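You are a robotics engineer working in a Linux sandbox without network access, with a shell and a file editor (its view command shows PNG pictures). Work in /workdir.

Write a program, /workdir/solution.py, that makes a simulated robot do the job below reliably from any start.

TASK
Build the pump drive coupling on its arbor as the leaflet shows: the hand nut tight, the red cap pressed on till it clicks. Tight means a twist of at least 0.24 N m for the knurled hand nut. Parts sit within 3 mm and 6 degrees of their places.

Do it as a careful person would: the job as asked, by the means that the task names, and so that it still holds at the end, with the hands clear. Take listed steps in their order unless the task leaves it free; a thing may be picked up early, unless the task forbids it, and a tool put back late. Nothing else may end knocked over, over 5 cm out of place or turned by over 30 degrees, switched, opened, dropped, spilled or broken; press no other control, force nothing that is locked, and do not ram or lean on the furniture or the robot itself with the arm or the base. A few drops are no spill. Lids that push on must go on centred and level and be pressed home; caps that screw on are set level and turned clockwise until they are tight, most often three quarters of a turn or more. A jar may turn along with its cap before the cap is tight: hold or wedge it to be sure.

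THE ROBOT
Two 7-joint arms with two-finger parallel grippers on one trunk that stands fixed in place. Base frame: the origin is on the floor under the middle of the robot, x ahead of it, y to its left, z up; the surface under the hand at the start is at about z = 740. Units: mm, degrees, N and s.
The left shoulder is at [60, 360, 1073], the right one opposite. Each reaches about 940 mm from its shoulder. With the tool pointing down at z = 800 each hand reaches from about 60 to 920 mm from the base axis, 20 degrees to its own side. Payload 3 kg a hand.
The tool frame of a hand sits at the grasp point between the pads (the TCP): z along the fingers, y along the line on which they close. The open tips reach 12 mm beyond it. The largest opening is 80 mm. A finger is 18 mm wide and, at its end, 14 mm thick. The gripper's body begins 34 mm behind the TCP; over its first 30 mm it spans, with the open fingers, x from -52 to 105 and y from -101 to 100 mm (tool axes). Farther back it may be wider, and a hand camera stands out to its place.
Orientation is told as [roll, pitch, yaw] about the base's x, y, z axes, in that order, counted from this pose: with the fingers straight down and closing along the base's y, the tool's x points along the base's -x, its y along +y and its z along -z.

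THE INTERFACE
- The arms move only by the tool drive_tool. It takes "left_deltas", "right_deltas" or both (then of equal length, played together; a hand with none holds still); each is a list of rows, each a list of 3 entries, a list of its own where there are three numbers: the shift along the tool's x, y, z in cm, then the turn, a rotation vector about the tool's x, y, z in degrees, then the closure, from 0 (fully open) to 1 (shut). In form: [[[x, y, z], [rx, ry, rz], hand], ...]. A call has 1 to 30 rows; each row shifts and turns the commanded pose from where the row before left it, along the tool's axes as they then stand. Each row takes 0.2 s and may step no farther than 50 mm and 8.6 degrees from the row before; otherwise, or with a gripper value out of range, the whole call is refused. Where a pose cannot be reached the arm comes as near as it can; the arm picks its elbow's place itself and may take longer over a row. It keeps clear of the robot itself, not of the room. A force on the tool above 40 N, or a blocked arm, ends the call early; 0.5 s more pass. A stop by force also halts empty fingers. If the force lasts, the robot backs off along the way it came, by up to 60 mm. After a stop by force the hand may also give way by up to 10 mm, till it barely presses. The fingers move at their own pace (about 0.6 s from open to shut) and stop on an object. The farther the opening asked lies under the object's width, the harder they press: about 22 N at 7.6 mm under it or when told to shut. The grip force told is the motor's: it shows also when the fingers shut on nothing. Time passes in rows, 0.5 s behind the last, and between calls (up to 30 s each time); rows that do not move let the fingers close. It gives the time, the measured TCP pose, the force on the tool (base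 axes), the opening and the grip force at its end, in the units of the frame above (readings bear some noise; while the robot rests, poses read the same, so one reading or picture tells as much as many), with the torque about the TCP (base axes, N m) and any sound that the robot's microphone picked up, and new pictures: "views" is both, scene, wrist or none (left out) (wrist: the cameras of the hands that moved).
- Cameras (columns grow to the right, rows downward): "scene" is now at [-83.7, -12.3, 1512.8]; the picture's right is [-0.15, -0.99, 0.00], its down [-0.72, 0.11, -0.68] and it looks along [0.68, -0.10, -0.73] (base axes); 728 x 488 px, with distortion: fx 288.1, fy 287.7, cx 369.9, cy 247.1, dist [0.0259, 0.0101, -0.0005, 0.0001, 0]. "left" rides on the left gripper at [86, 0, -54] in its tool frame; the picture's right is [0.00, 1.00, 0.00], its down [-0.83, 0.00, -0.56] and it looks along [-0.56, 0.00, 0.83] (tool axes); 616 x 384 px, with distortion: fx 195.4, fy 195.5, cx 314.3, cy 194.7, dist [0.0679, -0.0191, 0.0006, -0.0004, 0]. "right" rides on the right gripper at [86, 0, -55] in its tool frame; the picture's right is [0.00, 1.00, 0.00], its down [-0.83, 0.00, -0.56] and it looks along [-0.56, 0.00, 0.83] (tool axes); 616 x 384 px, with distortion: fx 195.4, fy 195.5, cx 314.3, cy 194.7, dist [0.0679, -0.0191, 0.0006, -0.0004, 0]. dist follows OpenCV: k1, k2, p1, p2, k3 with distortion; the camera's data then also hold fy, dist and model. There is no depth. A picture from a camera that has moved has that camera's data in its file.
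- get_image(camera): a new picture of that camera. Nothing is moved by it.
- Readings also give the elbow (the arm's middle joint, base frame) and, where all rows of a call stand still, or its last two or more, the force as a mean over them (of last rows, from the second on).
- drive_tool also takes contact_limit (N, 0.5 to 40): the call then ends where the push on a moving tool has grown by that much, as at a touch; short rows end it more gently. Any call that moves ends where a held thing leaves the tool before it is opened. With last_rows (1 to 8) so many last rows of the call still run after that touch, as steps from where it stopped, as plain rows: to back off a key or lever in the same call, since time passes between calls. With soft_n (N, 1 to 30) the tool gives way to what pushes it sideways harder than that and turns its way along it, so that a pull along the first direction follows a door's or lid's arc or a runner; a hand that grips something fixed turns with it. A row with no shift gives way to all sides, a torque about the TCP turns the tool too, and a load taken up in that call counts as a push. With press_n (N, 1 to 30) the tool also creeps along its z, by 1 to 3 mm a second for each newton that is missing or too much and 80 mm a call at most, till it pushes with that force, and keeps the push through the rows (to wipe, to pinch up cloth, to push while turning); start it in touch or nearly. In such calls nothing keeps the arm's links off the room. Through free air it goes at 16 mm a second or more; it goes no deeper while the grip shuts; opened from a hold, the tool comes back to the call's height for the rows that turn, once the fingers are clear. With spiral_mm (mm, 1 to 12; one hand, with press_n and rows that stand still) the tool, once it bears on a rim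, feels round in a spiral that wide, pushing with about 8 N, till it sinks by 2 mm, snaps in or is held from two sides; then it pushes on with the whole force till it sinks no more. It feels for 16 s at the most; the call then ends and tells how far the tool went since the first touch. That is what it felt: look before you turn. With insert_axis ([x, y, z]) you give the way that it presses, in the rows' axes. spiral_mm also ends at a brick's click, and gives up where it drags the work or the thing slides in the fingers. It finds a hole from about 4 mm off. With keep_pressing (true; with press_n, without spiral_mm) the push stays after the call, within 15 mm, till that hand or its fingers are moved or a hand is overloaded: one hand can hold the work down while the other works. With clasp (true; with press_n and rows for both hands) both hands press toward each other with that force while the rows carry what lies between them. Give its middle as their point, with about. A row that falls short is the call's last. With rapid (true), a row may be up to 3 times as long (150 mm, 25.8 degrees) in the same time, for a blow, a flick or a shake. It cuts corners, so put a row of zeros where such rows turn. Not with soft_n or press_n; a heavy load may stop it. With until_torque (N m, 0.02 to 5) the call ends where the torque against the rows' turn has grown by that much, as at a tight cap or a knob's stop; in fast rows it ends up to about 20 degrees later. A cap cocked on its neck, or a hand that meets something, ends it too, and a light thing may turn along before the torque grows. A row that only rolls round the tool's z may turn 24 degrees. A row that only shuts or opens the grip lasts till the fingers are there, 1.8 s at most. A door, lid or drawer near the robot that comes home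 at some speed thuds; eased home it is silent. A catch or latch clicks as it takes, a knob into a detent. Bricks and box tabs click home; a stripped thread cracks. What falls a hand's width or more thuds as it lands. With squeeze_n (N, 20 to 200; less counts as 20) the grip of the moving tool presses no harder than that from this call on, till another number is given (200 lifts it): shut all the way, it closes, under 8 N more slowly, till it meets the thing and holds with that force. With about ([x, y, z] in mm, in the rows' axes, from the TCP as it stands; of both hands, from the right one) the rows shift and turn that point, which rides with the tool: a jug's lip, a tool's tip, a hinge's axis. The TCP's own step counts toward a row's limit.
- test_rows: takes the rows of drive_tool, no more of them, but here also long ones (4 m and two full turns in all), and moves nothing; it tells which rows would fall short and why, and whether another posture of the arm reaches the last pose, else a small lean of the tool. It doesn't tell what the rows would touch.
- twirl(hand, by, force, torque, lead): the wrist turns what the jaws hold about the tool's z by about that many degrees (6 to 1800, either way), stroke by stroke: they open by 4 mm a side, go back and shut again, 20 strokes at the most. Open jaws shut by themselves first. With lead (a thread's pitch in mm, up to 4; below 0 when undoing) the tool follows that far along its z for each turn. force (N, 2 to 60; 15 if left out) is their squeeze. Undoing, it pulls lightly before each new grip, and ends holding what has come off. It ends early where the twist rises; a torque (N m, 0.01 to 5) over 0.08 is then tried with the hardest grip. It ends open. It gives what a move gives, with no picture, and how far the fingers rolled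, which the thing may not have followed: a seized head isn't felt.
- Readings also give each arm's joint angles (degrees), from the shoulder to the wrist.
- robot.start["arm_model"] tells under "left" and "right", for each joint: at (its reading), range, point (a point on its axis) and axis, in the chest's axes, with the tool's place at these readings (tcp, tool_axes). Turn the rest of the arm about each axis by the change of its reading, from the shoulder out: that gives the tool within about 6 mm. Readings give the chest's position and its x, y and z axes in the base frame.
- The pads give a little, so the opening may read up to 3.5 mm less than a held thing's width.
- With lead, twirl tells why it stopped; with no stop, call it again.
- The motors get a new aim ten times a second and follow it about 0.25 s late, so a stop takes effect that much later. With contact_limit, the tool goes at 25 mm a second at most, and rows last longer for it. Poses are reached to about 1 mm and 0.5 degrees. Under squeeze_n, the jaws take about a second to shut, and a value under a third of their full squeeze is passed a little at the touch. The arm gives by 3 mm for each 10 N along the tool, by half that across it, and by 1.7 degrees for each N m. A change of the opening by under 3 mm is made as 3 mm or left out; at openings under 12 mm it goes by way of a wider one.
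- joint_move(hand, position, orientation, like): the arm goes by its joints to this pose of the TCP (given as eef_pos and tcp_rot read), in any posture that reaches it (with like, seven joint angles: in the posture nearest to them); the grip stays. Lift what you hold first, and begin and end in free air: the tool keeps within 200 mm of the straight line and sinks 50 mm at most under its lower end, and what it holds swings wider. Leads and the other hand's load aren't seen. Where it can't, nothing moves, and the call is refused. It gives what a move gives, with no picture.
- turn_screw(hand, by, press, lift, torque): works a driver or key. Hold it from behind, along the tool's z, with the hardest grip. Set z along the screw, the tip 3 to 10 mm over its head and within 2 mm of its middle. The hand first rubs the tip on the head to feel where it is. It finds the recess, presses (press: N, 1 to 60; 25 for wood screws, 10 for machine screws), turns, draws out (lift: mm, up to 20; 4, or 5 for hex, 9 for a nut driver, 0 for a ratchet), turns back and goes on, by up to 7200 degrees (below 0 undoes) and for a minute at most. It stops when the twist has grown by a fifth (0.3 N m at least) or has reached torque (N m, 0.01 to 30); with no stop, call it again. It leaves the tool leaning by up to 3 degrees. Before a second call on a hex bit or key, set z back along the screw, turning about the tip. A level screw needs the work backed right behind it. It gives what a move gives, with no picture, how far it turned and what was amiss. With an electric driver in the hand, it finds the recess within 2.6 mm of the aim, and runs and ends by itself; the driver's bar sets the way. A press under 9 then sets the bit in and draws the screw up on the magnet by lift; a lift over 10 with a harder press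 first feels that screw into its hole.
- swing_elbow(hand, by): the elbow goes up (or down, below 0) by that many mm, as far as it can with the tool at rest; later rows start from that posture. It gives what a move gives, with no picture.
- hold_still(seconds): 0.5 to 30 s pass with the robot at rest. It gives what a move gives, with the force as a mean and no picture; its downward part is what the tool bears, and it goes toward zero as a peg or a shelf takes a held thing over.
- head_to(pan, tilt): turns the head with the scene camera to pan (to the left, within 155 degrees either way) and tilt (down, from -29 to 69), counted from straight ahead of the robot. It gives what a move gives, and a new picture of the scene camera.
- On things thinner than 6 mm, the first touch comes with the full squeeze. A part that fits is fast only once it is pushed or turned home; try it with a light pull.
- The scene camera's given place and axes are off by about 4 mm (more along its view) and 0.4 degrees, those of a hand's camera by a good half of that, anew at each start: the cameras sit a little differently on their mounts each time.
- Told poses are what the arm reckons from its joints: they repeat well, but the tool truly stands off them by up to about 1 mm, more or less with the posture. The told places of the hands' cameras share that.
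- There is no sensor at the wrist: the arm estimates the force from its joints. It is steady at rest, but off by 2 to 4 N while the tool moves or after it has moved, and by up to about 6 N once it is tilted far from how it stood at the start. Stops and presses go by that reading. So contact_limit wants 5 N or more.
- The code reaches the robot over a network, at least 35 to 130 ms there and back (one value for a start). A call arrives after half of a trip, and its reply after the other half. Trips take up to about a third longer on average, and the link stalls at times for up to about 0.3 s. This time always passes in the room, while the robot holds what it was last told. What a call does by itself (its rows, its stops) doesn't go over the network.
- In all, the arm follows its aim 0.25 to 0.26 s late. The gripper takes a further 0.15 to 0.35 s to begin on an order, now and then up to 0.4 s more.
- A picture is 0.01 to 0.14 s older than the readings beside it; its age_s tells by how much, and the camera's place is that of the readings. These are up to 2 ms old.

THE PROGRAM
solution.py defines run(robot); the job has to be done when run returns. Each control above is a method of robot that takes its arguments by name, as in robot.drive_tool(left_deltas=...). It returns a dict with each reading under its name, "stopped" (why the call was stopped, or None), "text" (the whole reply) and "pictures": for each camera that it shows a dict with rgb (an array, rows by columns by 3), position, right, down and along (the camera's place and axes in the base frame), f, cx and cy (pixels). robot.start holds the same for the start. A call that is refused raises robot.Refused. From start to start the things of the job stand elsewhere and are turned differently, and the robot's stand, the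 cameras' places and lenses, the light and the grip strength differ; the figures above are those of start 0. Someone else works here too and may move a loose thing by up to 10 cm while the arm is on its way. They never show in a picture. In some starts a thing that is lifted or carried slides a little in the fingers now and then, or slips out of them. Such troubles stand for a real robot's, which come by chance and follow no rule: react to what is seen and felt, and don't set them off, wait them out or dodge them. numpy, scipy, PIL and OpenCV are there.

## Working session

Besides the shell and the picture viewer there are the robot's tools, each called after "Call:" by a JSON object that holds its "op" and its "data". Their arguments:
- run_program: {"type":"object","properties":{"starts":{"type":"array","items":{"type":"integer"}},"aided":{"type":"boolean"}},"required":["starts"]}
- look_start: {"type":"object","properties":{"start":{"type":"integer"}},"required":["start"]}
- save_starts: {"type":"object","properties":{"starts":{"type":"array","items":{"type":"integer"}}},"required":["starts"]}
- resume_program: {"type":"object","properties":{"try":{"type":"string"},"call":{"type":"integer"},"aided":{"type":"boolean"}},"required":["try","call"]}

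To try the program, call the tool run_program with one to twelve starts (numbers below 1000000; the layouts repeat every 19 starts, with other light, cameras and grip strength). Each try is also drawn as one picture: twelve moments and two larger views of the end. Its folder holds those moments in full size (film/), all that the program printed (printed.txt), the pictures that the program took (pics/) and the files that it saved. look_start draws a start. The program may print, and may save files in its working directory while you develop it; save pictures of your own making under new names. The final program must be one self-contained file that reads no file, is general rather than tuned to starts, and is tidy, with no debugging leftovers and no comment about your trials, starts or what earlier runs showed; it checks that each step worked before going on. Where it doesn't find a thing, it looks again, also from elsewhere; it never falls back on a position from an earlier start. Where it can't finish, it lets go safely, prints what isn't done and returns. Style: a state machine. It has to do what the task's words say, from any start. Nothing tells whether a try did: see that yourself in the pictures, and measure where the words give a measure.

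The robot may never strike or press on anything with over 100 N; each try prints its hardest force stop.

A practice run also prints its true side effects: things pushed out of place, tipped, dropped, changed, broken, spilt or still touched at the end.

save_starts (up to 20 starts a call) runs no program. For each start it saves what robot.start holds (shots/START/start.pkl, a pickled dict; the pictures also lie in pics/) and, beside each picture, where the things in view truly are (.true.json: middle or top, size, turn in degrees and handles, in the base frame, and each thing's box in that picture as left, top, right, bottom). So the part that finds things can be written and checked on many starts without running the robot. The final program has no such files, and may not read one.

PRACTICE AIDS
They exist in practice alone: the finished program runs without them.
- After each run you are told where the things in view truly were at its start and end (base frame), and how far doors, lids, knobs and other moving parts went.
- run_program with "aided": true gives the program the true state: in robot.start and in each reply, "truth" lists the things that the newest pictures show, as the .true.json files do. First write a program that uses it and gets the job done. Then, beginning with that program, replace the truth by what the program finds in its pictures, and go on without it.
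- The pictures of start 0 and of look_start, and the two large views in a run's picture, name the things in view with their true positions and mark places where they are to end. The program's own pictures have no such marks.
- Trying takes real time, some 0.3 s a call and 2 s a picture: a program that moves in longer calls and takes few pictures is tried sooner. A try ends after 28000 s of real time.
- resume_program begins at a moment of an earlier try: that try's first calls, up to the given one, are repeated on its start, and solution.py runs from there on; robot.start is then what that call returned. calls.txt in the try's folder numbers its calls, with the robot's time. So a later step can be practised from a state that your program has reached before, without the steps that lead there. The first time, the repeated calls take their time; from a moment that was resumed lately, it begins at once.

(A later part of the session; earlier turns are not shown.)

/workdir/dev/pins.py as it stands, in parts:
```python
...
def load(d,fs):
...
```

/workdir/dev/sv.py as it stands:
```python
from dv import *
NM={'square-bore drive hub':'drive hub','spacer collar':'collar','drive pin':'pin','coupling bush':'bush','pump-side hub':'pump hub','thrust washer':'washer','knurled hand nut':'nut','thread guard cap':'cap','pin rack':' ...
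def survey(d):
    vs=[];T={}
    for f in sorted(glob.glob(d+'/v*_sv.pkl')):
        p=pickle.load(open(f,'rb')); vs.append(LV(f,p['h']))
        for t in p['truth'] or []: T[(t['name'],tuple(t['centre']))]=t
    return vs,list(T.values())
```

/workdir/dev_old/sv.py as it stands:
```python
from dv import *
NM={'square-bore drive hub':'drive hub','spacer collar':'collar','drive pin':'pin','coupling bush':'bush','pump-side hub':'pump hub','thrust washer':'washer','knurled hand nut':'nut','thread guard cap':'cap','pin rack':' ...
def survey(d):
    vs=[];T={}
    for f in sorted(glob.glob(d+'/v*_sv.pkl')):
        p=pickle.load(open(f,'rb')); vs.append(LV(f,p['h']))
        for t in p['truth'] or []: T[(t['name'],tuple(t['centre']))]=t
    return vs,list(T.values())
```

Call:
{"op": "run_program", "data": {"starts": [38,39,40,41,42,43,44,45,46,47,48,49], "aided": true}}

```text
start 38: the program ran to its end; ended at 1005 s after 444 calls; force stops 0; side effects: none; picture: runs/031_start38/film.png
truly, at the start (base frame, mm): drive pin middle [761.0, -117.0, 762.0], turned -132.0 degrees; coupling bush middle [554.0, -218.0, 757.0], turned 105.0 degrees; drive pin middle [662.0, 15.0, 762.0], turned -90.0 degrees; coupling bush middle [749.0, -57.0, 757.0], turned 65.0 degrees; drive pin middle [627.0, 174.0, 762.0], turned -58.0 degrees; coupling bush middle [827.0, -422.0, 757.0], turned -90.0 degrees; drive pin middle [464.0, -88.0, 762.0], turned -160.0 degrees; coupling bush middle [486.0, -396.0, 757.0], turned -148.0 degrees; square-bore drive hub middle [557.0, 62.0, 753.0], turned 66.0 degrees; spacer collar middle [639.0, 235.0, 745.0], turned 168.0 degrees; pump-side hub middle [682.0, -439.0, 756.0], turned -179.0 degrees; thrust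 washer middle [642.0, -346.0, 754.0], turned -85.0 degrees; knurled hand nut middle [661.0, -275.0, 748.0], turned 8.0 degrees; thread guard cap middle [785.0, 229.0, 747.0], turned -105.0 degrees; washer stand middle [642.0, -346.0, 746.0], turned -85.0 degrees; pin rack middle [725.0, 140.0, 750.0], turned -90.0 degrees
truly, at the end (base frame, mm): drive pin middle [609.0, -141.0, 788.0], turned -78.0 degrees; coupling bush middle [662.0, -89.0, 793.0], turned 107.0 degrees; coupling bush middle [661.0, -142.0, 793.0], turned -134.0 degrees; drive pin middle [609.0, -88.0, 788.0], turned 154.0 degrees; coupling bush middle [610.0, -88.0, 793.0], turned -134.0 degrees; drive pin middle [662.0, -89.0, 788.0], turned -178.0 degrees; coupling bush middle [609.0, -140.0, 793.0], turned -62.0 degrees; square-bore drive hub middle [635.0, -115.0, 777.0], turned 0.0 degrees; pump-side hub middle [635.0, -115.0, 816.0], turned 178.0 degrees; thrust washer middle [635.0, -115.0, 834.0], turned -21.0 degrees; knurled hand nut middle [635.0, -115.0, 844.0], turned -48.0 degrees; thread guard cap middle [635.0, -115.0, 863.0], turned -168.0 degrees
The coupling is built.

start 39: the program ran to its end; ended at 966 s after 441 calls; force stops 0; side effects: none; picture: runs/031_start39/film.png
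truly, at the start (base frame, mm): drive pin middle [668.0, 287.0, 762.0], turned 124.0 degrees; coupling bush middle [602.0, -383.0, 757.0], turned 82.0 degrees; drive pin middle [727.0, 101.0, 762.0], turned 77.0 degrees; coupling bush middle [765.0, 42.0, 757.0], turned 19.0 degrees; drive pin middle [391.0, 250.0, 762.0], turned 34.0 degrees; coupling bush middle [596.0, -103.0, 757.0], turned 10.0 degrees; drive pin middle [797.0, 278.0, 762.0], turned -138.0 degrees; coupling bush middle [720.0, -79.0, 757.0], turned -109.0 degrees; square-bore drive hub middle [523.0, 192.0, 753.0], turned -150.0 degrees; spacer collar middle [514.0, -18.0, 745.0], turned -149.0 degrees; pump-side hub middle [713.0, -210.0, 756.0], turned 161.0 degrees; thrust washer middle [487.0, -248.0, 754.0], turned -95.0 degrees; knurled hand nut middle [494.0, -135.0, 748.0], turned -141.0 degrees; thread guard cap middle [626.0, 216.0, 747.0], turned -179.0 degrees; washer stand middle [487.0, -248.0, 746.0], turned -95.0 degrees
truly, at the end (base frame, mm): coupling bush middle [661.0, 9.0, 793.0], turned 12.0 degrees; drive pin middle [609.0, 9.0, 788.0], turned 138.0 degrees; coupling bush middle [609.0, 9.0, 793.0], turned 50.0 degrees; drive pin middle [661.0, 61.0, 788.0], turned 130.0 degrees; coupling bush middle [661.0, 61.0, 793.0], turned -164.0 degrees; drive pin middle [609.0, 61.0, 788.0], turned 171.0 degrees; coupling bush middle [609.0, 61.0, 793.0], turned 28.0 degrees; square-bore drive hub middle [635.0, 35.0, 777.0], turned 180.0 degrees; pump-side hub middle [635.0, 35.0, 816.0], turned 179.0 degrees; thrust washer middle [635.0, 35.0, 834.0], turned -19.0 degrees; knurled hand nut middle [635.0, 35.0, 844.0], turned 169.0 degrees; thread guard cap middle [635.0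, 35.0, 863.0], turned 160.0 degrees
The coupling is built.

start 40: the program ran to its end; ended at 1001 s after 433 calls; force stops 0; side effects: none; picture: runs/031_start40/film.png
truly, at the start (base frame, mm): drive pin middle [757.0, 47.0, 762.0], turned 89.0 degrees; coupling bush middle [680.0, -341.0, 757.0], turned -133.0 degrees; drive pin middle [756.0, 13.0, 762.0], turned -37.0 degrees; coupling bush middle [573.0, -290.0, 757.0], turned -111.0 degrees; drive pin middle [570.0, 137.0, 762.0], turned 133.0 degrees; coupling bush middle [789.0, -252.0, 757.0], turned 0.0 degrees; drive pin middle [788.0, 124.0, 762.0], turned -86.0 degrees; coupling bush middle [783.0, -379.0, 757.0], turned -70.0 degrees; square-bore drive hub middle [836.0, 267.0, 753.0], turned -60.0 degrees; spacer collar middle [590.0, 83.0, 745.0], turned -165.0 degrees; pump-side hub middle [428.0, -91.0, 756.0], turned -134.0 degrees; thrust washer middle [501.0, -370.0, 754.0], turned -60.0 degrees; knurled hand nut middle [658.0, -278.0, 748.0], turned 156.0 degrees; thread guard cap middle [454.0, 85.0, 747.0], turned 34.0 degrees; washer stand middle [501.0, -370.0, 746.0], turned -60.0 degrees; pin rack middle [725.0, 190.0, 750.0], turned -90.0 degrees
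truly, at the end (base frame, mm): drive pin middle [561.0, -125.0, 752.0], turned 80.0 degrees; coupling bush middle [662.0, -39.0, 793.0], turned -153.0 degrees; coupling bush middle [661.0, -92.0, 793.0], turned 148.0 degrees; drive pin middle [662.0, -39.0, 788.0], turned 62.0 degrees; coupling bush middle [608.0, -90.0, 793.0], turned 59.0 degrees; drive pin middle [610.0, -38.0, 788.0], turned -124.0 degrees; coupling bush middle [610.0, -38.0, 793.0], turned -76.0 degrees; square-bore drive hub middle [635.0, -65.0, 777.0], turned -1.0 degrees; pump-side hub middle [635.0, -65.0, 816.0], turned -93.0 degrees; thrust washer middle [635.0, -65.0, 834.0], turned 13.0 degrees; knurled hand nut middle [635.0, -65.0, 844.0], turned 100.0 degrees; thread guard cap middle [635.0, -65.0, 863.0], turned 41.0 degrees
The coupling is built.

start 41: the program ran to its end; ended at 945 s after 419 calls; force stops 0; side effects: none; picture: runs/031_start41/film.png
truly, at the start (base frame, mm): drive pin middle [632.0, 62.0, 762.0], turned -21.0 degrees; coupling bush middle [772.0, -165.0, 757.0], turned -131.0 degrees; drive pin middle [701.0, 61.0, 762.0], turned -102.0 degrees; coupling bush middle [708.0, -291.0, 757.0], turned 6.0 degrees; drive pin middle [574.0, 355.0, 762.0], turned 177.0 degrees; coupling bush middle [795.0, -344.0, 757.0], turned 18.0 degrees; drive pin middle [631.0, 100.0, 762.0], turned 66.0 degrees; coupling bush middle [791.0, -412.0, 757.0], turned -135.0 degrees; square-bore drive hub middle [524.0, 29.0, 753.0], turned 54.0 degrees; spacer collar middle [543.0, 244.0, 745.0], turned 135.0 degrees; pump-side hub middle [515.0, -211.0, 756.0], turned -157.0 degrees; thrust washer middle [702.0, -420.0, 754.0], turned -76.0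 degrees; knurled hand nut middle [743.0, -228.0, 748.0], turned 120.0 degrees; thread guard cap middle [665.0, 132.0, 747.0], turned -151.0 degrees; washer stand middle [702.0, -420.0, 746.0], turned -76.0 degrees
truly, at the end (base frame, mm): drive pin middle [710.0, -92.0, 788.0], turned -171.0 degrees; coupling bush middle [659.0, -38.0, 793.0], turned -120.0 degrees; drive pin middle [651.0, -233.0, 746.0], turned -93.0 degrees; coupling bush middle [711.0, -92.0, 793.0], turned -92.0 degrees; drive pin middle [660.0, -38.0, 788.0], turned 17.0 degrees; coupling bush middle [658.0, -91.0, 793.0], turned -74.0 degrees; drive pin middle [712.0, -40.0, 788.0], turned -56.0 degrees; coupling bush middle [712.0, -39.0, 793.0], turned 176.0 degrees; square-bore drive hub middle [685.0, -65.0, 777.0], turned 88.0 degrees; pump-side hub middle [685.0, -65.0, 816.0], turned -92.0 degrees; thrust washer middle [685.0, -65.0, 834.0], turned -15.0 degrees; knurled hand nut middle [685.0, -65.0, 844.0], turned 64.0 degrees; thread guard cap middle [685.0, -65.0, 863.0], turned 172.0 degrees
The coupling is built.

start 42: the program ran to its end; ended at 915 s after 413 calls; force stops 0; side effects: none; picture: runs/031_start42/film.png
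truly, at the start (base frame, mm): drive pin middle [719.0, 180.0, 762.0], turned -37.0 degrees; coupling bush middle [572.0, -118.0, 757.0], turned -76.0 degrees; drive pin middle [750.0, 131.0, 762.0], turned 53.0 degrees; coupling bush middle [539.0, -266.0, 757.0], turned 163.0 degrees; drive pin middle [658.0, 387.0, 762.0], turned 76.0 degrees; coupling bush middle [757.0, 23.0, 757.0], turned 163.0 degrees; drive pin middle [504.0, 196.0, 762.0], turned 38.0 degrees; coupling bush middle [673.0, -108.0, 757.0], turned -180.0 degrees; square-bore drive hub middle [424.0, 341.0, 753.0], turned 13.0 degrees; spacer collar middle [664.0, 474.0, 745.0], turned 152.0 degrees; pump-side hub middle [449.0, 70.0, 756.0], turned 163.0 degrees; thrust washer middle [649.0, -250.0, 754.0], turned -92.0 degrees; knurled hand nut middle [499.0, -75.0, 748.0], turned 156.0 degrees; thread guard cap middle [668.0, 344.0, 747.0], turned 13.0 degrees; washer stand middle [649.0, -250.0, 746.0], turned -92.0 degrees
truly, at the end (base frame, mm): drive pin middle [609.0, 59.0, 788.0], turned -58.0 degrees; coupling bush middle [661.0, 59.0, 793.0], turned -17.0 degrees; drive pin middle [609.0, 112.0, 788.0], turned -16.0 degrees; coupling bush middle [609.0, 111.0, 793.0], turned -122.0 degrees; drive pin middle [661.0, 111.0, 788.0], turned -174.0 degrees; coupling bush middle [609.0, 59.0, 793.0], turned -171.0 degrees; coupling bush middle [662.0, 111.0, 793.0], turned 21.0 degrees; square-bore drive hub middle [635.0, 85.0, 777.0], turned 0.0 degrees; pump-side hub middle [635.0, 85.0, 816.0], turned 179.0 degrees; thrust washer middle [635.0, 85.0, 834.0], turned 13.0 degrees; knurled hand nut middle [635.0, 85.0, 844.0], turned 92.0 degrees; thread guard cap middle [635.0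, 85.0, 863.0], turned -60.0 degrees
The coupling is built.

start 43: the program ran to its end; ended at 832 s after 366 calls; force stops 0; side effects: none; picture: runs/031_start43/film.png
truly, at the start (base frame, mm): drive pin middle [679.0, 366.0, 762.0], turned -130.0 degrees; coupling bush middle [741.0, -248.0, 757.0], turned -156.0 degrees; drive pin middle [740.0, 118.0, 762.0], turned 80.0 degrees; coupling bush middle [783.0, -197.0, 757.0], turned -94.0 degrees; drive pin middle [745.0, -123.0, 762.0], turned 57.0 degrees; coupling bush middle [633.0, -435.0, 757.0], turned 70.0 degrees; drive pin middle [745.0, -41.0, 762.0], turned 15.0 degrees; coupling bush middle [737.0, -411.0, 757.0], turned -102.0 degrees; square-bore drive hub middle [577.0, 214.0, 753.0], turned 35.0 degrees; spacer collar middle [524.0, -41.0, 745.0], turned 164.0 degrees; pump-side hub middle [616.0, -214.0, 756.0], turned 163.0 degrees; thrust washer middle [582.0, -361.0, 754.0], turned -92.0 degrees; knurled hand nut middle [461.0, -113.0, 748.0], turned 132.0 degrees; thread guard cap middle [759.0, 56.0, 747.0], turned -173.0 degrees; washer stand middle [582.0, -361.0, 746.0], turned -92.0 degrees; pin rack middle [725.0, 240.0, 750.0], turned -90.0 degrees
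truly, at the end (base frame, mm): drive pin middle [661.0, 11.0, 788.0], turned -60.0 degrees; coupling bush middle [609.0, 11.0, 793.0], turned -64.0 degrees; drive pin middle [608.0, -41.0, 788.0], turned 52.0 degrees; coupling bush middle [609.0, -41.0, 793.0], turned -33.0 degrees; coupling bush middle [661.0, -41.0, 793.0], turned -16.0 degrees; drive pin middle [609.0, 11.0, 788.0], turned -14.0 degrees; coupling bush middle [661.0, 11.0, 793.0], turned -120.0 degrees; square-bore drive hub middle [635.0, -15.0, 777.0], turned 0.0 degrees; pump-side hub middle [635.0, -15.0, 816.0], turned 180.0 degrees; thrust washer middle [635.0, -15.0, 834.0], turned -18.0 degrees; knurled hand nut middle [635.0, -15.0, 844.0], turned 77.0 degrees; thread guard cap middle [635.0, -15.0, 863.0], turned 122.0 degrees
The coupling is built.

start 44: the program ran to its end; ended at 837 s after 372 calls; force stops 0; side effects: none; picture: runs/031_start44/film.png
truly, at the start (base frame, mm): drive pin middle [650.0, 278.0, 762.0], turned -104.0 degrees; coupling bush middle [543.0, 18.0, 757.0], turned 41.0 degrees; drive pin middle [765.0, 6.0, 762.0], turned 105.0 degrees; coupling bush middle [531.0, -53.0, 757.0], turned -46.0 degrees; drive pin middle [822.0, 208.0, 762.0], turned -9.0 degrees; coupling bush middle [711.0, -275.0, 757.0], turned 63.0 degrees; drive pin middle [490.0, -62.0, 762.0], turned -140.0 degrees; coupling bush middle [804.0, -375.0, 757.0], turned 0.0 degrees; square-bore drive hub middle [614.0, 135.0, 753.0], turned -87.0 degrees; spacer collar middle [482.0, 0.0, 745.0], turned 98.0 degrees; pump-side hub middle [575.0, -215.0, 756.0], turned 72.0 degrees; thrust washer middle [544.0, -348.0, 754.0], turned -73.0 degrees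; knurled hand nut middle [752.0, -196.0, 748.0], turned -91.0 degrees; thread guard cap middle [578.0, 232.0, 747.0], turned -81.0 degrees; pin rack middle [725.0, 190.0, 750.0], turned -90.0 degrees; inlet dust cap middle [565.0, 510.0, 748.0], turned -90.0 degrees
truly, at the end (base frame, mm): drive pin middle [609.0, -91.0, 788.0], turned -174.0 degrees; coupling bush middle [661.0, -92.0, 793.0], turned -144.0 degrees; drive pin middle [661.0, -92.0, 788.0], turned -135.0 degrees; coupling bush middle [609.0, -38.0, 793.0], turned -72.0 degrees; drive pin middle [609.0, -38.0, 788.0], turned -39.0 degrees; coupling bush middle [662.0, -39.0, 793.0], turned 73.0 degrees; drive pin middle [662.0, -39.0, 788.0], turned -101.0 degrees; coupling bush middle [609.0, -91.0, 793.0], turned 50.0 degrees; square-bore drive hub middle [635.0, -65.0, 777.0], turned -91.0 degrees; pump-side hub middle [635.0, -65.0, 816.0], turned 89.0 degrees; thrust washer middle [635.0, -64.0, 834.0], turned 12.0 degrees; knurled hand nut middle [635.0, -65.0, 844.0], turned -91.0 degrees; thread guard cap middle [635.0, -65.0, 863.0], turned -109.0 degrees
The coupling is built.

start 45: the program ran to its end; ended at 1093 s after 479 calls; force stops 0; side effects: none; picture: runs/031_start45/film.png
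truly, at the start (base frame, mm): drive pin middle [393.0, 161.0, 762.0], turned -109.0 degrees; coupling bush middle [789.0, 30.0, 757.0], turned -129.0 degrees; drive pin middle [589.0, 428.0, 762.0], turned 77.0 degrees; coupling bush middle [667.0, -320.0, 757.0], turned 83.0 degrees; drive pin middle [726.0, 101.0, 762.0], turned 99.0 degrees; coupling bush middle [681.0, -18.0, 757.0], turned -78.0 degrees; drive pin middle [776.0, 74.0, 762.0], turned -6.0 degrees; coupling bush middle [634.0, -107.0, 757.0], turned 52.0 degrees; square-bore drive hub middle [570.0, 298.0, 753.0], turned 83.0 degrees; spacer collar middle [459.0, 131.0, 745.0], turned 80.0 degrees; pump-side hub middle [525.0, -106.0, 756.0], turned -117.0 degrees; thrust washer middle [516.0, -246.0, 754.0], turned -100.0 degrees; knurled hand nut middle [641.0, -212.0, 748.0], turned -54.0 degrees; thread guard cap middle [773.0, 271.0, 747.0], turned -136.0 degrees; pin rack middle [725.0, 340.0, 750.0], turned -90.0 degrees; washer stand middle [516.0, -246.0, 746.0], turned -100.0 degrees
truly, at the end (base frame, mm): drive pin middle [661.0, 111.0, 788.0], turned 1.0 degrees; coupling bush middle [662.0, 111.0, 793.0], turned 50.0 degrees; coupling bush middle [609.0, 112.0, 793.0], turned 174.0 degrees; drive pin middle [609.0, 60.0, 788.0], turned 126.0 degrees; coupling bush middle [609.0, 60.0, 793.0], turned -98.0 degrees; drive pin middle [609.0, 112.0, 788.0], turned -7.0 degrees; coupling bush middle [661.0, 59.0, 793.0], turned 151.0 degrees; square-bore drive hub middle [635.0, 85.0, 777.0], turned -1.0 degrees; pump-side hub middle [635.0, 85.0, 816.0], turned -2.0 degrees; thrust washer middle [635.0, 85.0, 834.0], turned -170.0 degrees; knurled hand nut middle [635.0,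 85.0, 844.0], turned -107.0 degrees; thread guard cap middle [635.0, 85.0, 863.0], turned 149.0 degrees
The coupling is built.

start 46: the program ran to its end; ended at 873 s after 384 calls; force stops 0; side effects: none; picture: runs/031_start46/film.png
truly, at the start (base frame, mm): drive pin middle [892.0, 210.0, 762.0], turned 112.0 degrees; coupling bush middle [781.0, -26.0, 757.0], turned -125.0 degrees; drive pin middle [674.0, 110.0, 762.0], turned -8.0 degrees; coupling bush middle [725.0, -18.0, 757.0], turned 39.0 degrees; drive pin middle [516.0, 276.0, 762.0], turned -106.0 degrees; coupling bush middle [494.0, -100.0, 757.0], turned 15.0 degrees; drive pin middle [628.0, 92.0, 762.0], turned -161.0 degrees; coupling bush middle [688.0, -462.0, 757.0], turned 98.0 degrees; square-bore drive hub middle [488.0, 144.0, 753.0], turned 108.0 degrees; spacer collar middle [539.0, -23.0, 745.0], turned 11.0 degrees; pump-side hub middle [694.0, -284.0, 756.0], turned 29.0 degrees; thrust washer middle [487.0, -377.0, 754.0], turned -53.0 degrees; knurled hand nut middle [512.0, -218.0, 748.0], turned -158.0 degrees; thread guard cap middle [592.0, 87.0, 747.0], turned 140.0 degrees; pin rack middle [725.0, 190.0, 750.0], turned -90.0 degrees; washer stand middle [487.0, -377.0, 746.0], turned -53.0 degrees
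truly, at the end (base frame, mm): drive pin middle [609.0, -38.0, 788.0], turned 101.0 degrees; coupling bush middle [609.0, -38.0, 793.0], turned -154.0 degrees; coupling bush middle [609.0, -91.0, 793.0], turned 109.0 degrees; drive pin middle [609.0, -90.0, 788.0], turned -165.0 degrees; coupling bush middle [660.0, -91.0, 793.0], turned -63.0 degrees; drive pin middle [661.0, -39.0, 788.0], turned 100.0 degrees; coupling bush middle [661.0, -39.0, 793.0], turned 88.0 degrees; square-bore drive hub middle [635.0, -65.0, 777.0], turned 0.0 degrees; pump-side hub middle [635.0, -65.0, 816.0], turned -2.0 degrees; thrust washer middle [635.0, -64.0, 834.0], turned 12.0 degrees; knurled hand nut middle [635.0, -65.0, 844.0], turned 161.0 degrees; thread guard cap middle [635.0, -65.0, 863.0], turned 134.0 degrees
The coupling is built.

start 47: the program ran to its end; ended at 618 s after 279 calls; force stops 0; side effects: none; picture: runs/031_start47/film.png
truly, at the start (base frame, mm): drive pin middle [635.0, 257.0, 762.0], turned -137.0 degrees; coupling bush middle [770.0, -59.0, 757.0], turned -99.0 degrees; drive pin middle [645.0, 210.0, 762.0], turned -146.0 degrees; coupling bush middle [647.0, -369.0, 757.0], turned 47.0 degrees; drive pin middle [773.0, 110.0, 762.0], turned 70.0 degrees; coupling bush middle [857.0, -341.0, 757.0], turned 39.0 degrees; drive pin middle [730.0, 118.0, 762.0], turned 138.0 degrees; coupling bush middle [574.0, -292.0, 757.0], turned -18.0 degrees; square-bore drive hub middle [549.0, 430.0, 753.0], turned 69.0 degrees; spacer collar middle [488.0, 125.0, 745.0], turned -130.0 degrees; pump-side hub middle [465.0, -83.0, 756.0], turned -135.0 degrees; thrust washer middle [675.0, -261.0, 754.0], turned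 -116.0 degrees; knurled hand nut middle [824.0, -173.0, 748.0], turned -64.0 degrees; thread guard cap middle [807.0, 381.0, 747.0], turned 99.0 degrees; washer stand middle [675.0, -261.0, 746.0], turned -116.0 degrees; pin rack middle [725.0, 340.0, 750.0], turned -90.0 degrees
truly, at the end (base frame, mm): drive pin middle [662.0, 111.0, 788.0], turned -47.0 degrees; coupling bush middle [662.0, 111.0, 793.0], turned 100.0 degrees; coupling bush middle [609.0, 111.0, 793.0], turned 140.0 degrees; drive pin middle [609.0, 111.0, 788.0], turned 0.0 degrees; coupling bush middle [609.0, 60.0, 793.0], turned 56.0 degrees; drive pin middle [609.0, 59.0, 788.0], turned 159.0 degrees; coupling bush middle [662.0, 59.0, 793.0], turned -127.0 degrees; square-bore drive hub middle [635.0, 85.0, 777.0], turned 0.0 degrees; spacer collar middle [635.0, 85.0, 795.0], turned 170.0 degrees; pump-side hub middle [465.0, -83.0, 756.0], turned -135.0 degrees; thrust washer middle [675.0, -261.0, 754.0], turned -116.0 degrees; knurled hand nut middle [824.0, -173.0, 748.0], turned -64.0 degrees; thread guard cap middle [807.0, 381.0, 747.0], turned 99.0 degrees; washer stand middle [675.0, -261.0, 746.0], turned -116.0 degrees
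The hand could not be taken clear.
Not done: pump hub, washer, nut, cap (4 tries to get through without a touch failed).

start 48: the program ran to its end; ended at 941 s after 414 calls; force stops 0; side effects: none; picture: runs/031_start48/film.png
truly, at the start (base frame, mm): drive pin middle [584.0, 212.0, 762.0], turned 166.0 degrees; coupling bush middle [544.0, -479.0, 757.0], turned -148.0 degrees; drive pin middle [460.0, 114.0, 762.0], turned 124.0 degrees; coupling bush middle [765.0, -174.0, 757.0], turned -26.0 degrees; drive pin middle [768.0, -44.0, 762.0], turned -138.0 degrees; coupling bush middle [760.0, -410.0, 757.0], turned 132.0 degrees; drive pin middle [608.0, 61.0, 762.0], turned 136.0 degrees; coupling bush middle [735.0, -467.0, 757.0], turned 122.0 degrees; square-bore drive hub middle [471.0, -72.0, 753.0], turned -95.0 degrees; spacer collar middle [538.0, 191.0, 745.0], turned -89.0 degrees; pump-side hub middle [678.0, -283.0, 756.0], turned -162.0 degrees; thrust washer middle [610.0, -447.0, 754.0], turned -91.0 degrees; knurled hand nut middle [565.0, -254.0, 748.0], turned 36.0 degrees; thread guard cap middle [498.0, 274.0, 747.0], turned -100.0 degrees; pin rack middle [725.0, 140.0, 750.0], turned -90.0 degrees; washer stand middle [610.0, -447.0, 746.0], turned -91.0 degrees
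truly, at the end (base frame, mm): drive pin middle [608.0, -141.0, 788.0], turned 76.0 degrees; coupling bush middle [661.0, -89.0, 793.0], turned -151.0 degrees; drive pin middle [661.0, -141.0, 788.0], turned -34.0 degrees; coupling bush middle [608.0, -141.0, 793.0], turned 44.0 degrees; drive pin middle [609.0, -88.0, 788.0], turned 160.0 degrees; coupling bush middle [661.0, -142.0, 793.0], turned -18.0 degrees; drive pin middle [661.0, -89.0, 788.0], turned 65.0 degrees; coupling bush middle [609.0, -88.0, 793.0], turned -174.0 degrees; square-bore drive hub middle [635.0, -115.0, 777.0], turned -90.0 degrees; pump-side hub middle [635.0, -115.0, 816.0], turned 178.0 degrees; thrust washer middle [635.0, -114.0, 834.0], turned 12.0 degrees; knurled hand nut middle [635.0, -115.0, 844.0], turned -5.0 degrees; thread guard cap middle [635.0, -115.0, 863.0], turned -146.0 degrees
The coupling is built.

start 49: the program ran to its end; ended at 812 s after 352 calls; force stops 0; side effects: none; picture: runs/031_start49/film.png
truly, at the start (base frame, mm): drive pin middle [704.0, -29.0, 762.0], turned 41.0 degrees; coupling bush middle [769.0, -358.0, 757.0], turned 140.0 degrees; drive pin middle [470.0, 168.0, 762.0], turned 115.0 degrees; coupling bush middle [488.0, -398.0, 757.0], turned -65.0 degrees; drive pin middle [479.0, 120.0, 762.0], turned 13.0 degrees; coupling bush middle [548.0, -100.0, 757.0], turned -122.0 degrees; drive pin middle [743.0, -39.0, 762.0], turned -3.0 degrees; coupling bush middle [634.0, -130.0, 757.0], turned -106.0 degrees; square-bore drive hub middle [612.0, 173.0, 753.0], turned -67.0 degrees; spacer collar middle [536.0, 297.0, 745.0], turned -18.0 degrees; pump-side hub middle [701.0, -240.0, 756.0], turned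 91.0 degrees; thrust washer middle [600.0, -324.0, 754.0], turned -89.0 degrees; knurled hand nut middle [706.0, -382.0, 748.0], turned 7.0 degrees; thread guard cap middle [447.0, -50.0, 747.0], turned -125.0 degrees; pin rack middle [725.0, 240.0, 750.0], turned -90.0 degrees; washer stand middle [600.0, -324.0, 746.0], turned -89.0 degrees
truly, at the end (base frame, mm): drive pin middle [608.0, -41.0, 788.0], turned 99.0 degrees; coupling bush middle [608.0, -40.0, 793.0], turned -158.0 degrees; drive pin middle [661.0, -42.0, 788.0], turned -15.0 degrees; coupling bush middle [661.0, -42.0, 793.0], turned -136.0 degrees; drive pin middle [661.0, 11.0, 788.0], turned 123.0 degrees; coupling bush middle [662.0, 11.0, 793.0], turned 78.0 degrees; drive pin middle [610.0, 11.0, 788.0], turned -12.0 degrees; coupling bush middle [610.0, 12.0, 793.0], turned -88.0 degrees; square-bore drive hub middle [635.0, -15.0, 777.0], turned -90.0 degrees; spacer collar middle [635.0, -15.0, 795.0], turned -93.0 degrees; pump-side hub middle [635.0, -15.0, 816.0], turned 88.0 degrees; thrust washer middle [635.0, -16.0, 834.0], turned -16.0 degrees; knurled hand nut middle [635.0, -15.0, 844.0], turned -12.0 degrees; thread guard cap middle [635.0, -15.0, 863.0], turned -129.0 degrees
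The coupling is built.
```

```bash
cd /workdir; for s in 40 41 47; do python3 dev/tl.py 031_start$s 2500 | tr '\n' ' ' | sed 's/!! TEST[^!#]*short by [0-9]*/!T/g'; echo; echo; done; grep -h "SHORT\|  off" runs/031*/log.txt | cut -c1-70 | tr '\n' ';'
```

```text
031_start40  #drive hub FIND_ARBOR g(l y-170 t45 c18) close(0.05 e[-82.2, -2.0, -0.2]) MISS SURVEY s(0.29 e13 t0) STUDY st(l0 0.4 e[9.6 -1. -2.] t0) SURVEY g(l y-190 t45 c22) p(t45) insp  #collar g(l y-100 t0 c14) insp  #pin g(r y130 t15 c10) insp  #pin g(r y230 t15 c20) insp  #pin g(l y-170 t15 c11) close(0.51 e[-2.2, 0.5, -0.5]) ih([0.61 1.63 -14.61] -0.01 0.71 31 err [0.3 -3.1 -16.6] tilt 0) insp(z-0.99 s0.34 n19 t[0.0])  #pin g(l y-150 t45 c17) p(t45) ih([-0.52 0.22 -14.08] 0.01 0.71 11 err [-2. 1.1 -14.5] tilt 0) insp  #bush g(r y70 t15 c10) insp  #bush g(r y80 t15 c10) insp  #bush g(r y140 t30 c9) p(t30) sp>34.3 insp  #bush g(r y150 t30 c14) p(t30) insp  #pump hub g(r y60 t45 c11) p(t45) insp  #washer g(r y30 t0 c9) insp  #nut g(r y50 t0 c1) insp insp nut True [-0.06 -0.21 95.94] 0.74 err [1. -1.4 -0.4] tilt 0  #cap g(l y-80 t0 c4) off [0.5 -0.7 -4.5] 4.68 insp  #None 

031_start41  #drive hub FIND_ARBOR g(r y120 t45 c14) p(t45) ih([-0.16 -1.18 -9.14] -0.53 0.8 226 err [-0.3 1.6 0.5] tilt 1 yaw 1.7) insp  #collar g(l y-60 t15 c16) insp  #pin g(r y120 t15 c12) sp>-2.5 insp  #pin g(r y180 t15 c15) insp  #pin g(l y-50 t15 c12) sp>-1.1 insp  #pin g(l y-110 t15 c12) ih([5.24 1.68 -17.04] 0.0 0.68 28 err [-1.8 -6. -17.9] tilt 0) insp(z1.38 s0.35 n24 t[0.0])  #bush g(r y70 t15 c11) insp  #bush g(r y110 t15 c14) insp  #bush g(r y120 t30 c9) drop LOST SURVEY s(0.61 e2 t90) T(pin [651, -233, 746] 90) T(bush [779, -325, 752] 90) g(r y140 t15 c10) insp  #bush STUDY st(l90 0.78 e[-0.4 1.6 -0.3] t90) g(r y122 t45 c15) p(t-45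) insp  #pump hub g(r y50 t45 c11) p(t45) insp  #washer g(r y10 t0 c11) insp  #nut g(r y60 t0 c1) insp insp nut True [-0.05 -0.17 96.27] 0.75 err [-0.4 1.4 0.2] tilt 0  #cap g(l y-70 t0 c7) off [0.2 -0.3 -5.4] 5.41 insp  #None 

031_start47  #drive hub FIND_ARBOR g(l y-30 t45 c12) p(t45) insp  #collar g(l y-60 t0 c13) sp>29.9 insp  #pin g(l y-60 t15 c8) insp  #pin g(l y-60 t15 c8) insp  #pin g(l y-140 t15 c10) insp  #pin g(l y-140 t30 c19) p(t30) ih([0.97 0.39 -2.58] -0.08 0.99 19 err [0. 1.2 -3.4] tilt 0) insp  #bush g(r y50 t15 c14) insp  #bush g(l y-170 t30 c15) p(t30) insp  #bush g(r y40 t30 c10) p(t30) insp  #bush g(r y150 t30 c15) p(t30) drop RECOVER LOST SURVEY s(0.65 e1 t90) T(bush [623, -54, 752] 90) STUDY st(l90 0.83 e[1.6 0.5 -0.3] t90) g(r y-89 t45 c23) p(t-45) insp  #pump hub elbow refused [600. -370. 1280.] 0.0 0.0 !! [274] the right forearm leant on something, up to 49 N | stopped in row 15 (right hand):  RECOVER elbow refused [600. -370. 1280.] 0.0 0.0 !! [275] the right forearm leant on something, up to 37 N | hardest press of base, trunk or  RECOVER elbow refused [600. -370. 1280.] 0.0 0.0 !! [276] the right forearm leant on something, up to 36 N | hardest press of base, trunk or  RECOVER elbow refused [600. -370. 1280.] 0.0 0.0 !! [277] the right forearm leant on something, up to 47 N | hardest press of base, trunk or  RECOVER elbow refused [600. -370. 1280.] 0.0 0.0 !! [278] the right forearm leant on something, up to 15 N | hardest press of base, trunk or  RECOVER elbow refused [600. -370. 1280.] 0.0 0.0 !! [279] the right forearm leant on something, up to 48 N | hardest press of base, trunk or  

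  SHORT [-0.07  0.45 19.66] 19.98;  SHORT [ 0.3   0.08 55.44] 55.76;  SHORT [-0.1  -0.2  52.29] 52.43;  SHORT [ 1.2  -0.1  49.49] 49.93;  SHORT [ 0.9   0.5  39.38] 40.19;  SHORT [ 1.1   0.3  33.53] 33.89;  SHORT [ 0.4   0.1  30.12] 30.27;  off [ 3.2  -1.52 -2.98] 6.48;  SHORT [ 1.28  0.04 27.22] 29.28;  SHORT [ 1.3   0.3  17.11] 17.82;  SHORT [ 0.5  -0.3  13.48] 13.83;  SHORT [-0.4   0.5   9.47] 9.67;  off [ 0.1 -1.  -5.3] 5.59;  off [ 0.5 -1.2 -4.4] 4.76;  off [ 0.5 -0.7 -4.5] 4.68;  off [ 0.2 -0.3 -5.4] 5.41;  off [-2.76  2.1  -2.14] 4.68;  off [ 3.18 -1.21  1.61] 4.24;  off [ 0.4 -0.7 -7.1] 7.29;  off [ 0.3 -0.6 -5.2] 5.47;
```

```bash
cd /workdir; grep -l SHORT runs/031*/log.txt; f=$(grep -l "SHORT \[ 0.3" runs/031*/log.txt); grep -B12 -A12 -m1 "SHORT \[ 0.3" $f | cut -c1-200; f=$(grep -l "SHORT \[-0.07" runs/031*/log.txt); grep -B6 -A6 -m1 "SHORT \[-0.07" $f | cut -c1-200;  tail -32 runs/031_start47/log.txt | head -24 | cut -c1-330; cat dev/al.py
```

```text
runs/031_start38/log.txt
  close [-0.72 -0.23  0.01] 141.34 0.89 103 err [ 1.3 -0.2 -0.3] tilt 90
STATE grip bush 592.3
  width 23.2 held [10.04  0.   15.94]
STATE carry bush 597.2
  put 30 -45.1 8.0 cost 5.55
STATE align bush 603.4
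  SHORT [-0.07  0.45 19.66] 19.98
   pic 281
  register [-0.29  0.19 -0.1 ] 0.88 243
  inhand [-0.33 -1.07 -2.05] -0.12 0.68 96 err [ 0.8 -0.5 -1.5] tilt 179
  host [-0.18  0.09 -0.02] -0.0 0.79 50
STATE insert bush 610.3
  SHORT [ 0.3   0.08 55.44] 55.76
  down 63.5 True [ 2.4 -1.8 -1.6] [0.19 0.08]
  SHORT [-0.1  -0.2  52.29] 52.43
  down 60.3 True [ 2.8 -0.4 -0.4] [ 0.09 -0.12]
  SHORT [ 1.2  -0.1  49.49] 49.93
  down 57.5 True [1.7 0.1 0.8] [ 1.28 -0.41]
  SHORT [ 0.9   0.5  39.38] 40.19
  down 47.3 True [ 2.3  1.5 -0.1] [1.88 0.26]
  SHORT [ 1.1   0.3  33.53] 33.89
  down 41.5 True [ 0.8 -0.5 -0.8] [2.95 0.4 ]
  SHORT [ 0.4   0.1  30.12] 30.27
  down 38.1 True [ 3.   0.4 -0.6] [3.35 0.5 ]
   [289] stopped in row 6 (right hand): F changed by as much as was asked; ..
  close [-0.72 -0.23  0.01] 141.34 0.89 103 err [ 1.3 -0.2 -0.3] tilt 90
STATE grip bush 592.3
  width 23.2 held [10.04  0.   15.94]
STATE carry bush 597.2
  put 30 -45.1 8.0 cost 5.55
STATE align bush 603.4
  SHORT [-0.07  0.45 19.66] 19.98
   pic 281
  register [-0.29  0.19 -0.1 ] 0.88 243
  inhand [-0.33 -1.07 -2.05] -0.12 0.68 96 err [ 0.8 -0.5 -1.5] tilt 179
  host [-0.18  0.09 -0.02] -0.0 0.79 50
STATE insert bush 610.3
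  SHORT [ 0.3   0.08 55.44] 55.76
  put 60 -44.8 0.0 cost 4.76
STATE align bush 587.1
   pic 268
  register [-0.72  0.53  0.1 ] 0.55 220
  inhand [-0.86 -1.78 -0.67] -0.02 0.71 68 err [ 0.8 -1.4 -0.9] tilt 180
  host [ 1.2  -0.78  0.01] -0.0 0.72 56
STATE insert bush 593.4
   [270] stopped in row 19 (right hand): F changed by as much as was asked; ..
  down -0.3 True [-1.5 -1.8  2.4] [-0.37  0.19]
STATE release bush 598.2
STATE inspect bush 601.5
   pic 273
  register [0.68 0.08 0.05] 0.61 292
  inspect [-0.32  0.24  0.98] -0.0 0.71 69 err [ 1.6 -1.1  0.4] tilt 180
STATE choose pump hub 601.5
  elbow refused [ 600. -370. 1280.] 0.0 0.0
   [274] the right forearm leant on something, up to 49 N | stopped in row 15 (right hand): the arm was blocked (forearm on something outside); the commanded pose is now the measured one
STATE recover pump hub 610.3
  elbow refused [ 600. -370. 1280.] 0.0 0.0
   [275] the right forearm leant on something, up to 37 N | hardest press of base, trunk or arm so far: 36 N | stopped in row 2 (right hand): the arm was blocked (forearm on something outside); the commanded pose is now the measured one
STATE recover pump hub 612.1
  elbow refused [ 600. -370. 1280.] 0.0 0.0
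   [276] the right forearm leant on something, up to 36 N | hardest press of base, trunk or arm so far: 36 N | stopped in row 3 (right hand): the arm was blocked (forearm on something outside); the commanded pose is now the measured one
STATE recover pump hub 613.3
from sv import *
LAY=pickle.load(open('layouts.pkl','rb'))
KS={k.name:k for k in ORDER+[ARBOR]}
def cases(pat):
    for f in sorted(glob.glob('../runs/'+pat+'/v*_align.pkl')):
        d=pickle.load(open(f,'rb')); L=d['last']; h=d['h']; st=int(f.split('start')[1].split('/')[0])
        v=View(d['pic'],rd(L,h),L[h+'_width'],d['mount'],d['white']); kind=KS[d['kind']]
        world=[Thing(KS[n],Pose(p,R)) for n,p,R in d['world']]; held=Pose(*d['held'])
        A=np.array([t for t in LAY[st%19] if t['name']=='pin rack'][0]['centre'])-[90,255,10]
        T=[t for t in d['truth'] or [] if NM.get(t['name'])==kind.name]
        if not T: continue
        c=(v.hand*held).out(kind.height/2*UP); t=min(T,key=lambda t:norm(t['centre']-c))
        fit=fit_model([v],ARBOR.solids,upright(*world[0].pose.p[:2],BENCH,world[0].pose.yaw),[3,3,.5,0,0,.3],world[1:]+[Body(kind.solids,v.hand*held)],(7,5,3,2,1.5,1.5))
        yield f,st,v,kind,world,held,t,fit.pose.p-A if fit.count>40 else world[0].pose.p-A
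```

```bash
cd /workdir; grep -A14 "SHORT \[ 0.4   0.1" runs/031_start38/log.txt | cut -c1-160; python3 - <<'E'
import pickle,glob
for f in sorted(glob.glob('runs/031_start38/v2[6-9]*.pkl'))+sorted(glob.glob('runs/031_start47/v2[2-7]*.pkl')):
    d=pickle.load(open(f,'rb')); L=d['last']; h=d['h']
    print(f[5:],L[h+'_eef_pos'],L[h+'_tcp_rot'],L[h+'_joint angles'],L[h+'_elbow'])
import numpy as np
s=pickle.load(open(glob.glob('shots/*/start.pkl')[0],'rb')); print(s['arm_model']['right']['range'])
E
```

```text
  SHORT [ 0.4   0.1  30.12] 30.27
  down 38.1 True [ 3.   0.4 -0.6] [3.35 0.5 ]
   [289] stopped in row 6 (right hand): F changed by as much as was asked; ..
  down 33.5 True [1.3 0.1 0.6] [4.81 0.46]
   [290] stopped in row 3 (right hand): F changed by as much as was asked; ..
  down 33.4 True [ 0.5 -0.5 -1.4] [5.11 0.86]
   [291] the right tool went since the first touch: [0.7, -2.5, 0.3]
  spiral 33.5 [-1.6  0.4 10.1] [ 6.11 -2.34]
   [292] stopped in row 4 (right hand): F changed by as much as was asked; ..
  down 33.5 True [ 0.  -0.2  2.1] [ 5.76 -2.85]
STATE align bush 640.9
  off [ 3.2  -1.52 -2.98] 6.48
   pic 294
  register [-0.23 -0.17  0.04] 0.85 284
  inhand [-0.1  -0.21  0.36] -0.13 0.63 96 err [-0.2 -0.8 -1.1] tilt 178
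031_start38/v261_r_st.pkl [428.8, -386.4, 860.6] [0.1, 0.0, -4.3] [5.4, -3.6, -9.9, 161.8, -1.5, 21.8, 1.2] [122.0, -367.9, 1393.9]
031_start38/v264_r_st.pkl [474.4, -439.7, 860.3] [0.0, 0.1, 85.6] [14.5, 3.8, -24.6, 152.3, 3.6, 24.3, -99.0] [161.2, -369.0, 1382.9]
031_start38/v267_r_st.pkl [528.5, -393.3, 859.7] [0.2, 0.1, 175.8] [19.6, 10.3, -22.5, 143.4, 8.1, 27.2, -185.5] [193.9, -346.0, 1369.9]
031_start38/v271_r_.pkl [480.4, -391.4, 930.7] [0.1, 44.9, -34.7] [11.5, 16.6, -24.3, 120.6, 20.9, 88.4, 11.1] [226.1, -360.9, 1354.1]
031_start38/v273_r_.pkl [480.6, -391.4, 791.3] [-0.1, 45.3, -34.9] [10.2, 34.3, -21.6, 119.0, 28.3, 76.0, 3.2] [303.1, -347.0, 1290.9]
031_start38/v281_r_align.pkl [607.0, -142.5, 871.4] [0.1, -44.7, 29.9] [-5.7, 30.2, 26.5, 140.3, 1.1, -31.2, -18.8] [286.0, -345.9, 1308.9]
031_start38/v294_r_align.pkl [609.1, -142.6, 834.6] [0.0, -43.5, 31.1] [-3.3, 35.9, 23.1, 137.5, -1.0, -32.8, -19.3] [308.0, -341.9, 1285.0]
031_start47/v224_r_sv.pkl [424.3, -67.0, 950.5] [0.0, -0.3, -19.8] [17.7, -3.4, 21.3, 142.2, 1.5, 40.9, 57.6] [106.1, -314.2, 1393.0]
031_start47/v226_r_sv.pkl [664.9, -68.5, 949.7] [0.0, 0.0, -20.0] [13.9, 29.1, 13.7, 96.9, -8.0, 55.0, 50.6] [272.0, -287.0, 1310.1]
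031_start47/v228_r_sv.pkl [664.9, -307.8, 949.1] [0.1, 0.0, -20.0] [-2.8, 18.2, 8.1, 113.3, -3.3, 48.7, 27.2] [237.1, -356.9, 1348.0]
031_start47/v230_r_sv.pkl [424.9, -307.6, 950.1] [0.0, 0.0, -20.1] [-2.3, -20.1, 11.4, 159.7, 6.1, 40.2, 23.8] [28.0, -342.0, 1397.9]
031_start47/v233_l_sv.pkl [424.8, 67.3, 949.8] [0.2, 0.0, 19.9] [15.0, -3.2, 23.8, 141.9, 1.8, 41.2, 57.3] [107.1, 312.9, 1393.1]
031_start47/v235_l_sv.pkl [665.1, 68.7, 949.8] [-0.1, -0.1, 20.3] [12.0, 29.2, 15.9, 97.0, -9.4, 54.9, 51.7] [274.0, 290.9, 1310.1]
031_start47/v237_l_sv.pkl [664.7, 307.6, 950.0] [-0.1, -0.1, 20.3] [-4.9, 18.2, 10.4, 113.4, -4.2, 48.6, 28.1] [236.1, 359.9, 1347.9]
031_start47/v239_l_sv.pkl [424.9, 308.1, 950.0] [-0.1, 0.2, 19.9] [-2.4, -20.1, 11.3, 159.7, 6.3, 40.4, 23.3] [28.0, 342.0, 1398.1]
031_start47/v243_r_st.pkl [600.3, -10.6, 859.5] [-0.1, 0.0, -61.5] [21.0, 32.7, 12.8, 105.9, -10.1, 42.5, 100.9] [275.9, -257.1, 1295.0]
031_start47/v246_r_st.pkl [579.7, -78.3, 859.8] [0.1, -0.1, 28.1] [3.5, 27.4, 25.2, 118.0, -18.2, 38.3, 12.5] [268.8, -311.9, 1318.9]
031_start47/v249_r_st.pkl [647.9, -98.5, 859.9] [0.2, -0.1, 118.3] [-8.9, 38.7, 36.2, 104.5, -30.1, 46.9, -75.7] [314.1, -350.1, 1278.0]
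031_start47/v252_r_st.pkl [668.7, -30.9, 859.7] [-0.2, -0.2, -151.8] [-10.0, 53.1, 48.9, 90.1, -44.8, 58.3, -155.9] [351.9, -348.0, 1220.0]
031_start47/v258_r_.pkl [624.5, -63.0, 929.2] [-0.3, 44.7, -89.5] [-4.5, 25.3, 27.2, 115.2, 53.6, 39.4, 66.5] [264.0, -338.1, 1327.1]
031_start47/v260_r_.pkl [625.5, -62.0, 791.5] [-0.3, 45.2, -89.5] [-4.3, 43.8, 28.3, 110.1, 56.7, 29.6, 54.0] [333.0, -341.1, 1250.9]
031_start47/v268_r_align.pkl [607.6, 55.7, 847.5] [-0.4, -44.8, 60.1] [4.8, 45.8, 24.8, 114.1, -42.3, -16.3, 1.7] [335.0, -302.0, 1240.0]
031_start47/v273_r_.pkl [606.8, 57.5, 841.1] [0.0, -45.0, 59.9] [5.4, 46.8, 24.5, 113.7, -41.7, -17.0, 1.2] [337.0, -300.1, 1235.0]
[[-164.0, 164.0], [-99.0, 99.0], [-164.0, 164.0], [6.0, 174.0], [-164.0, 164.0], [-33.0, 179.0], [-209.0, 119.0]]
```

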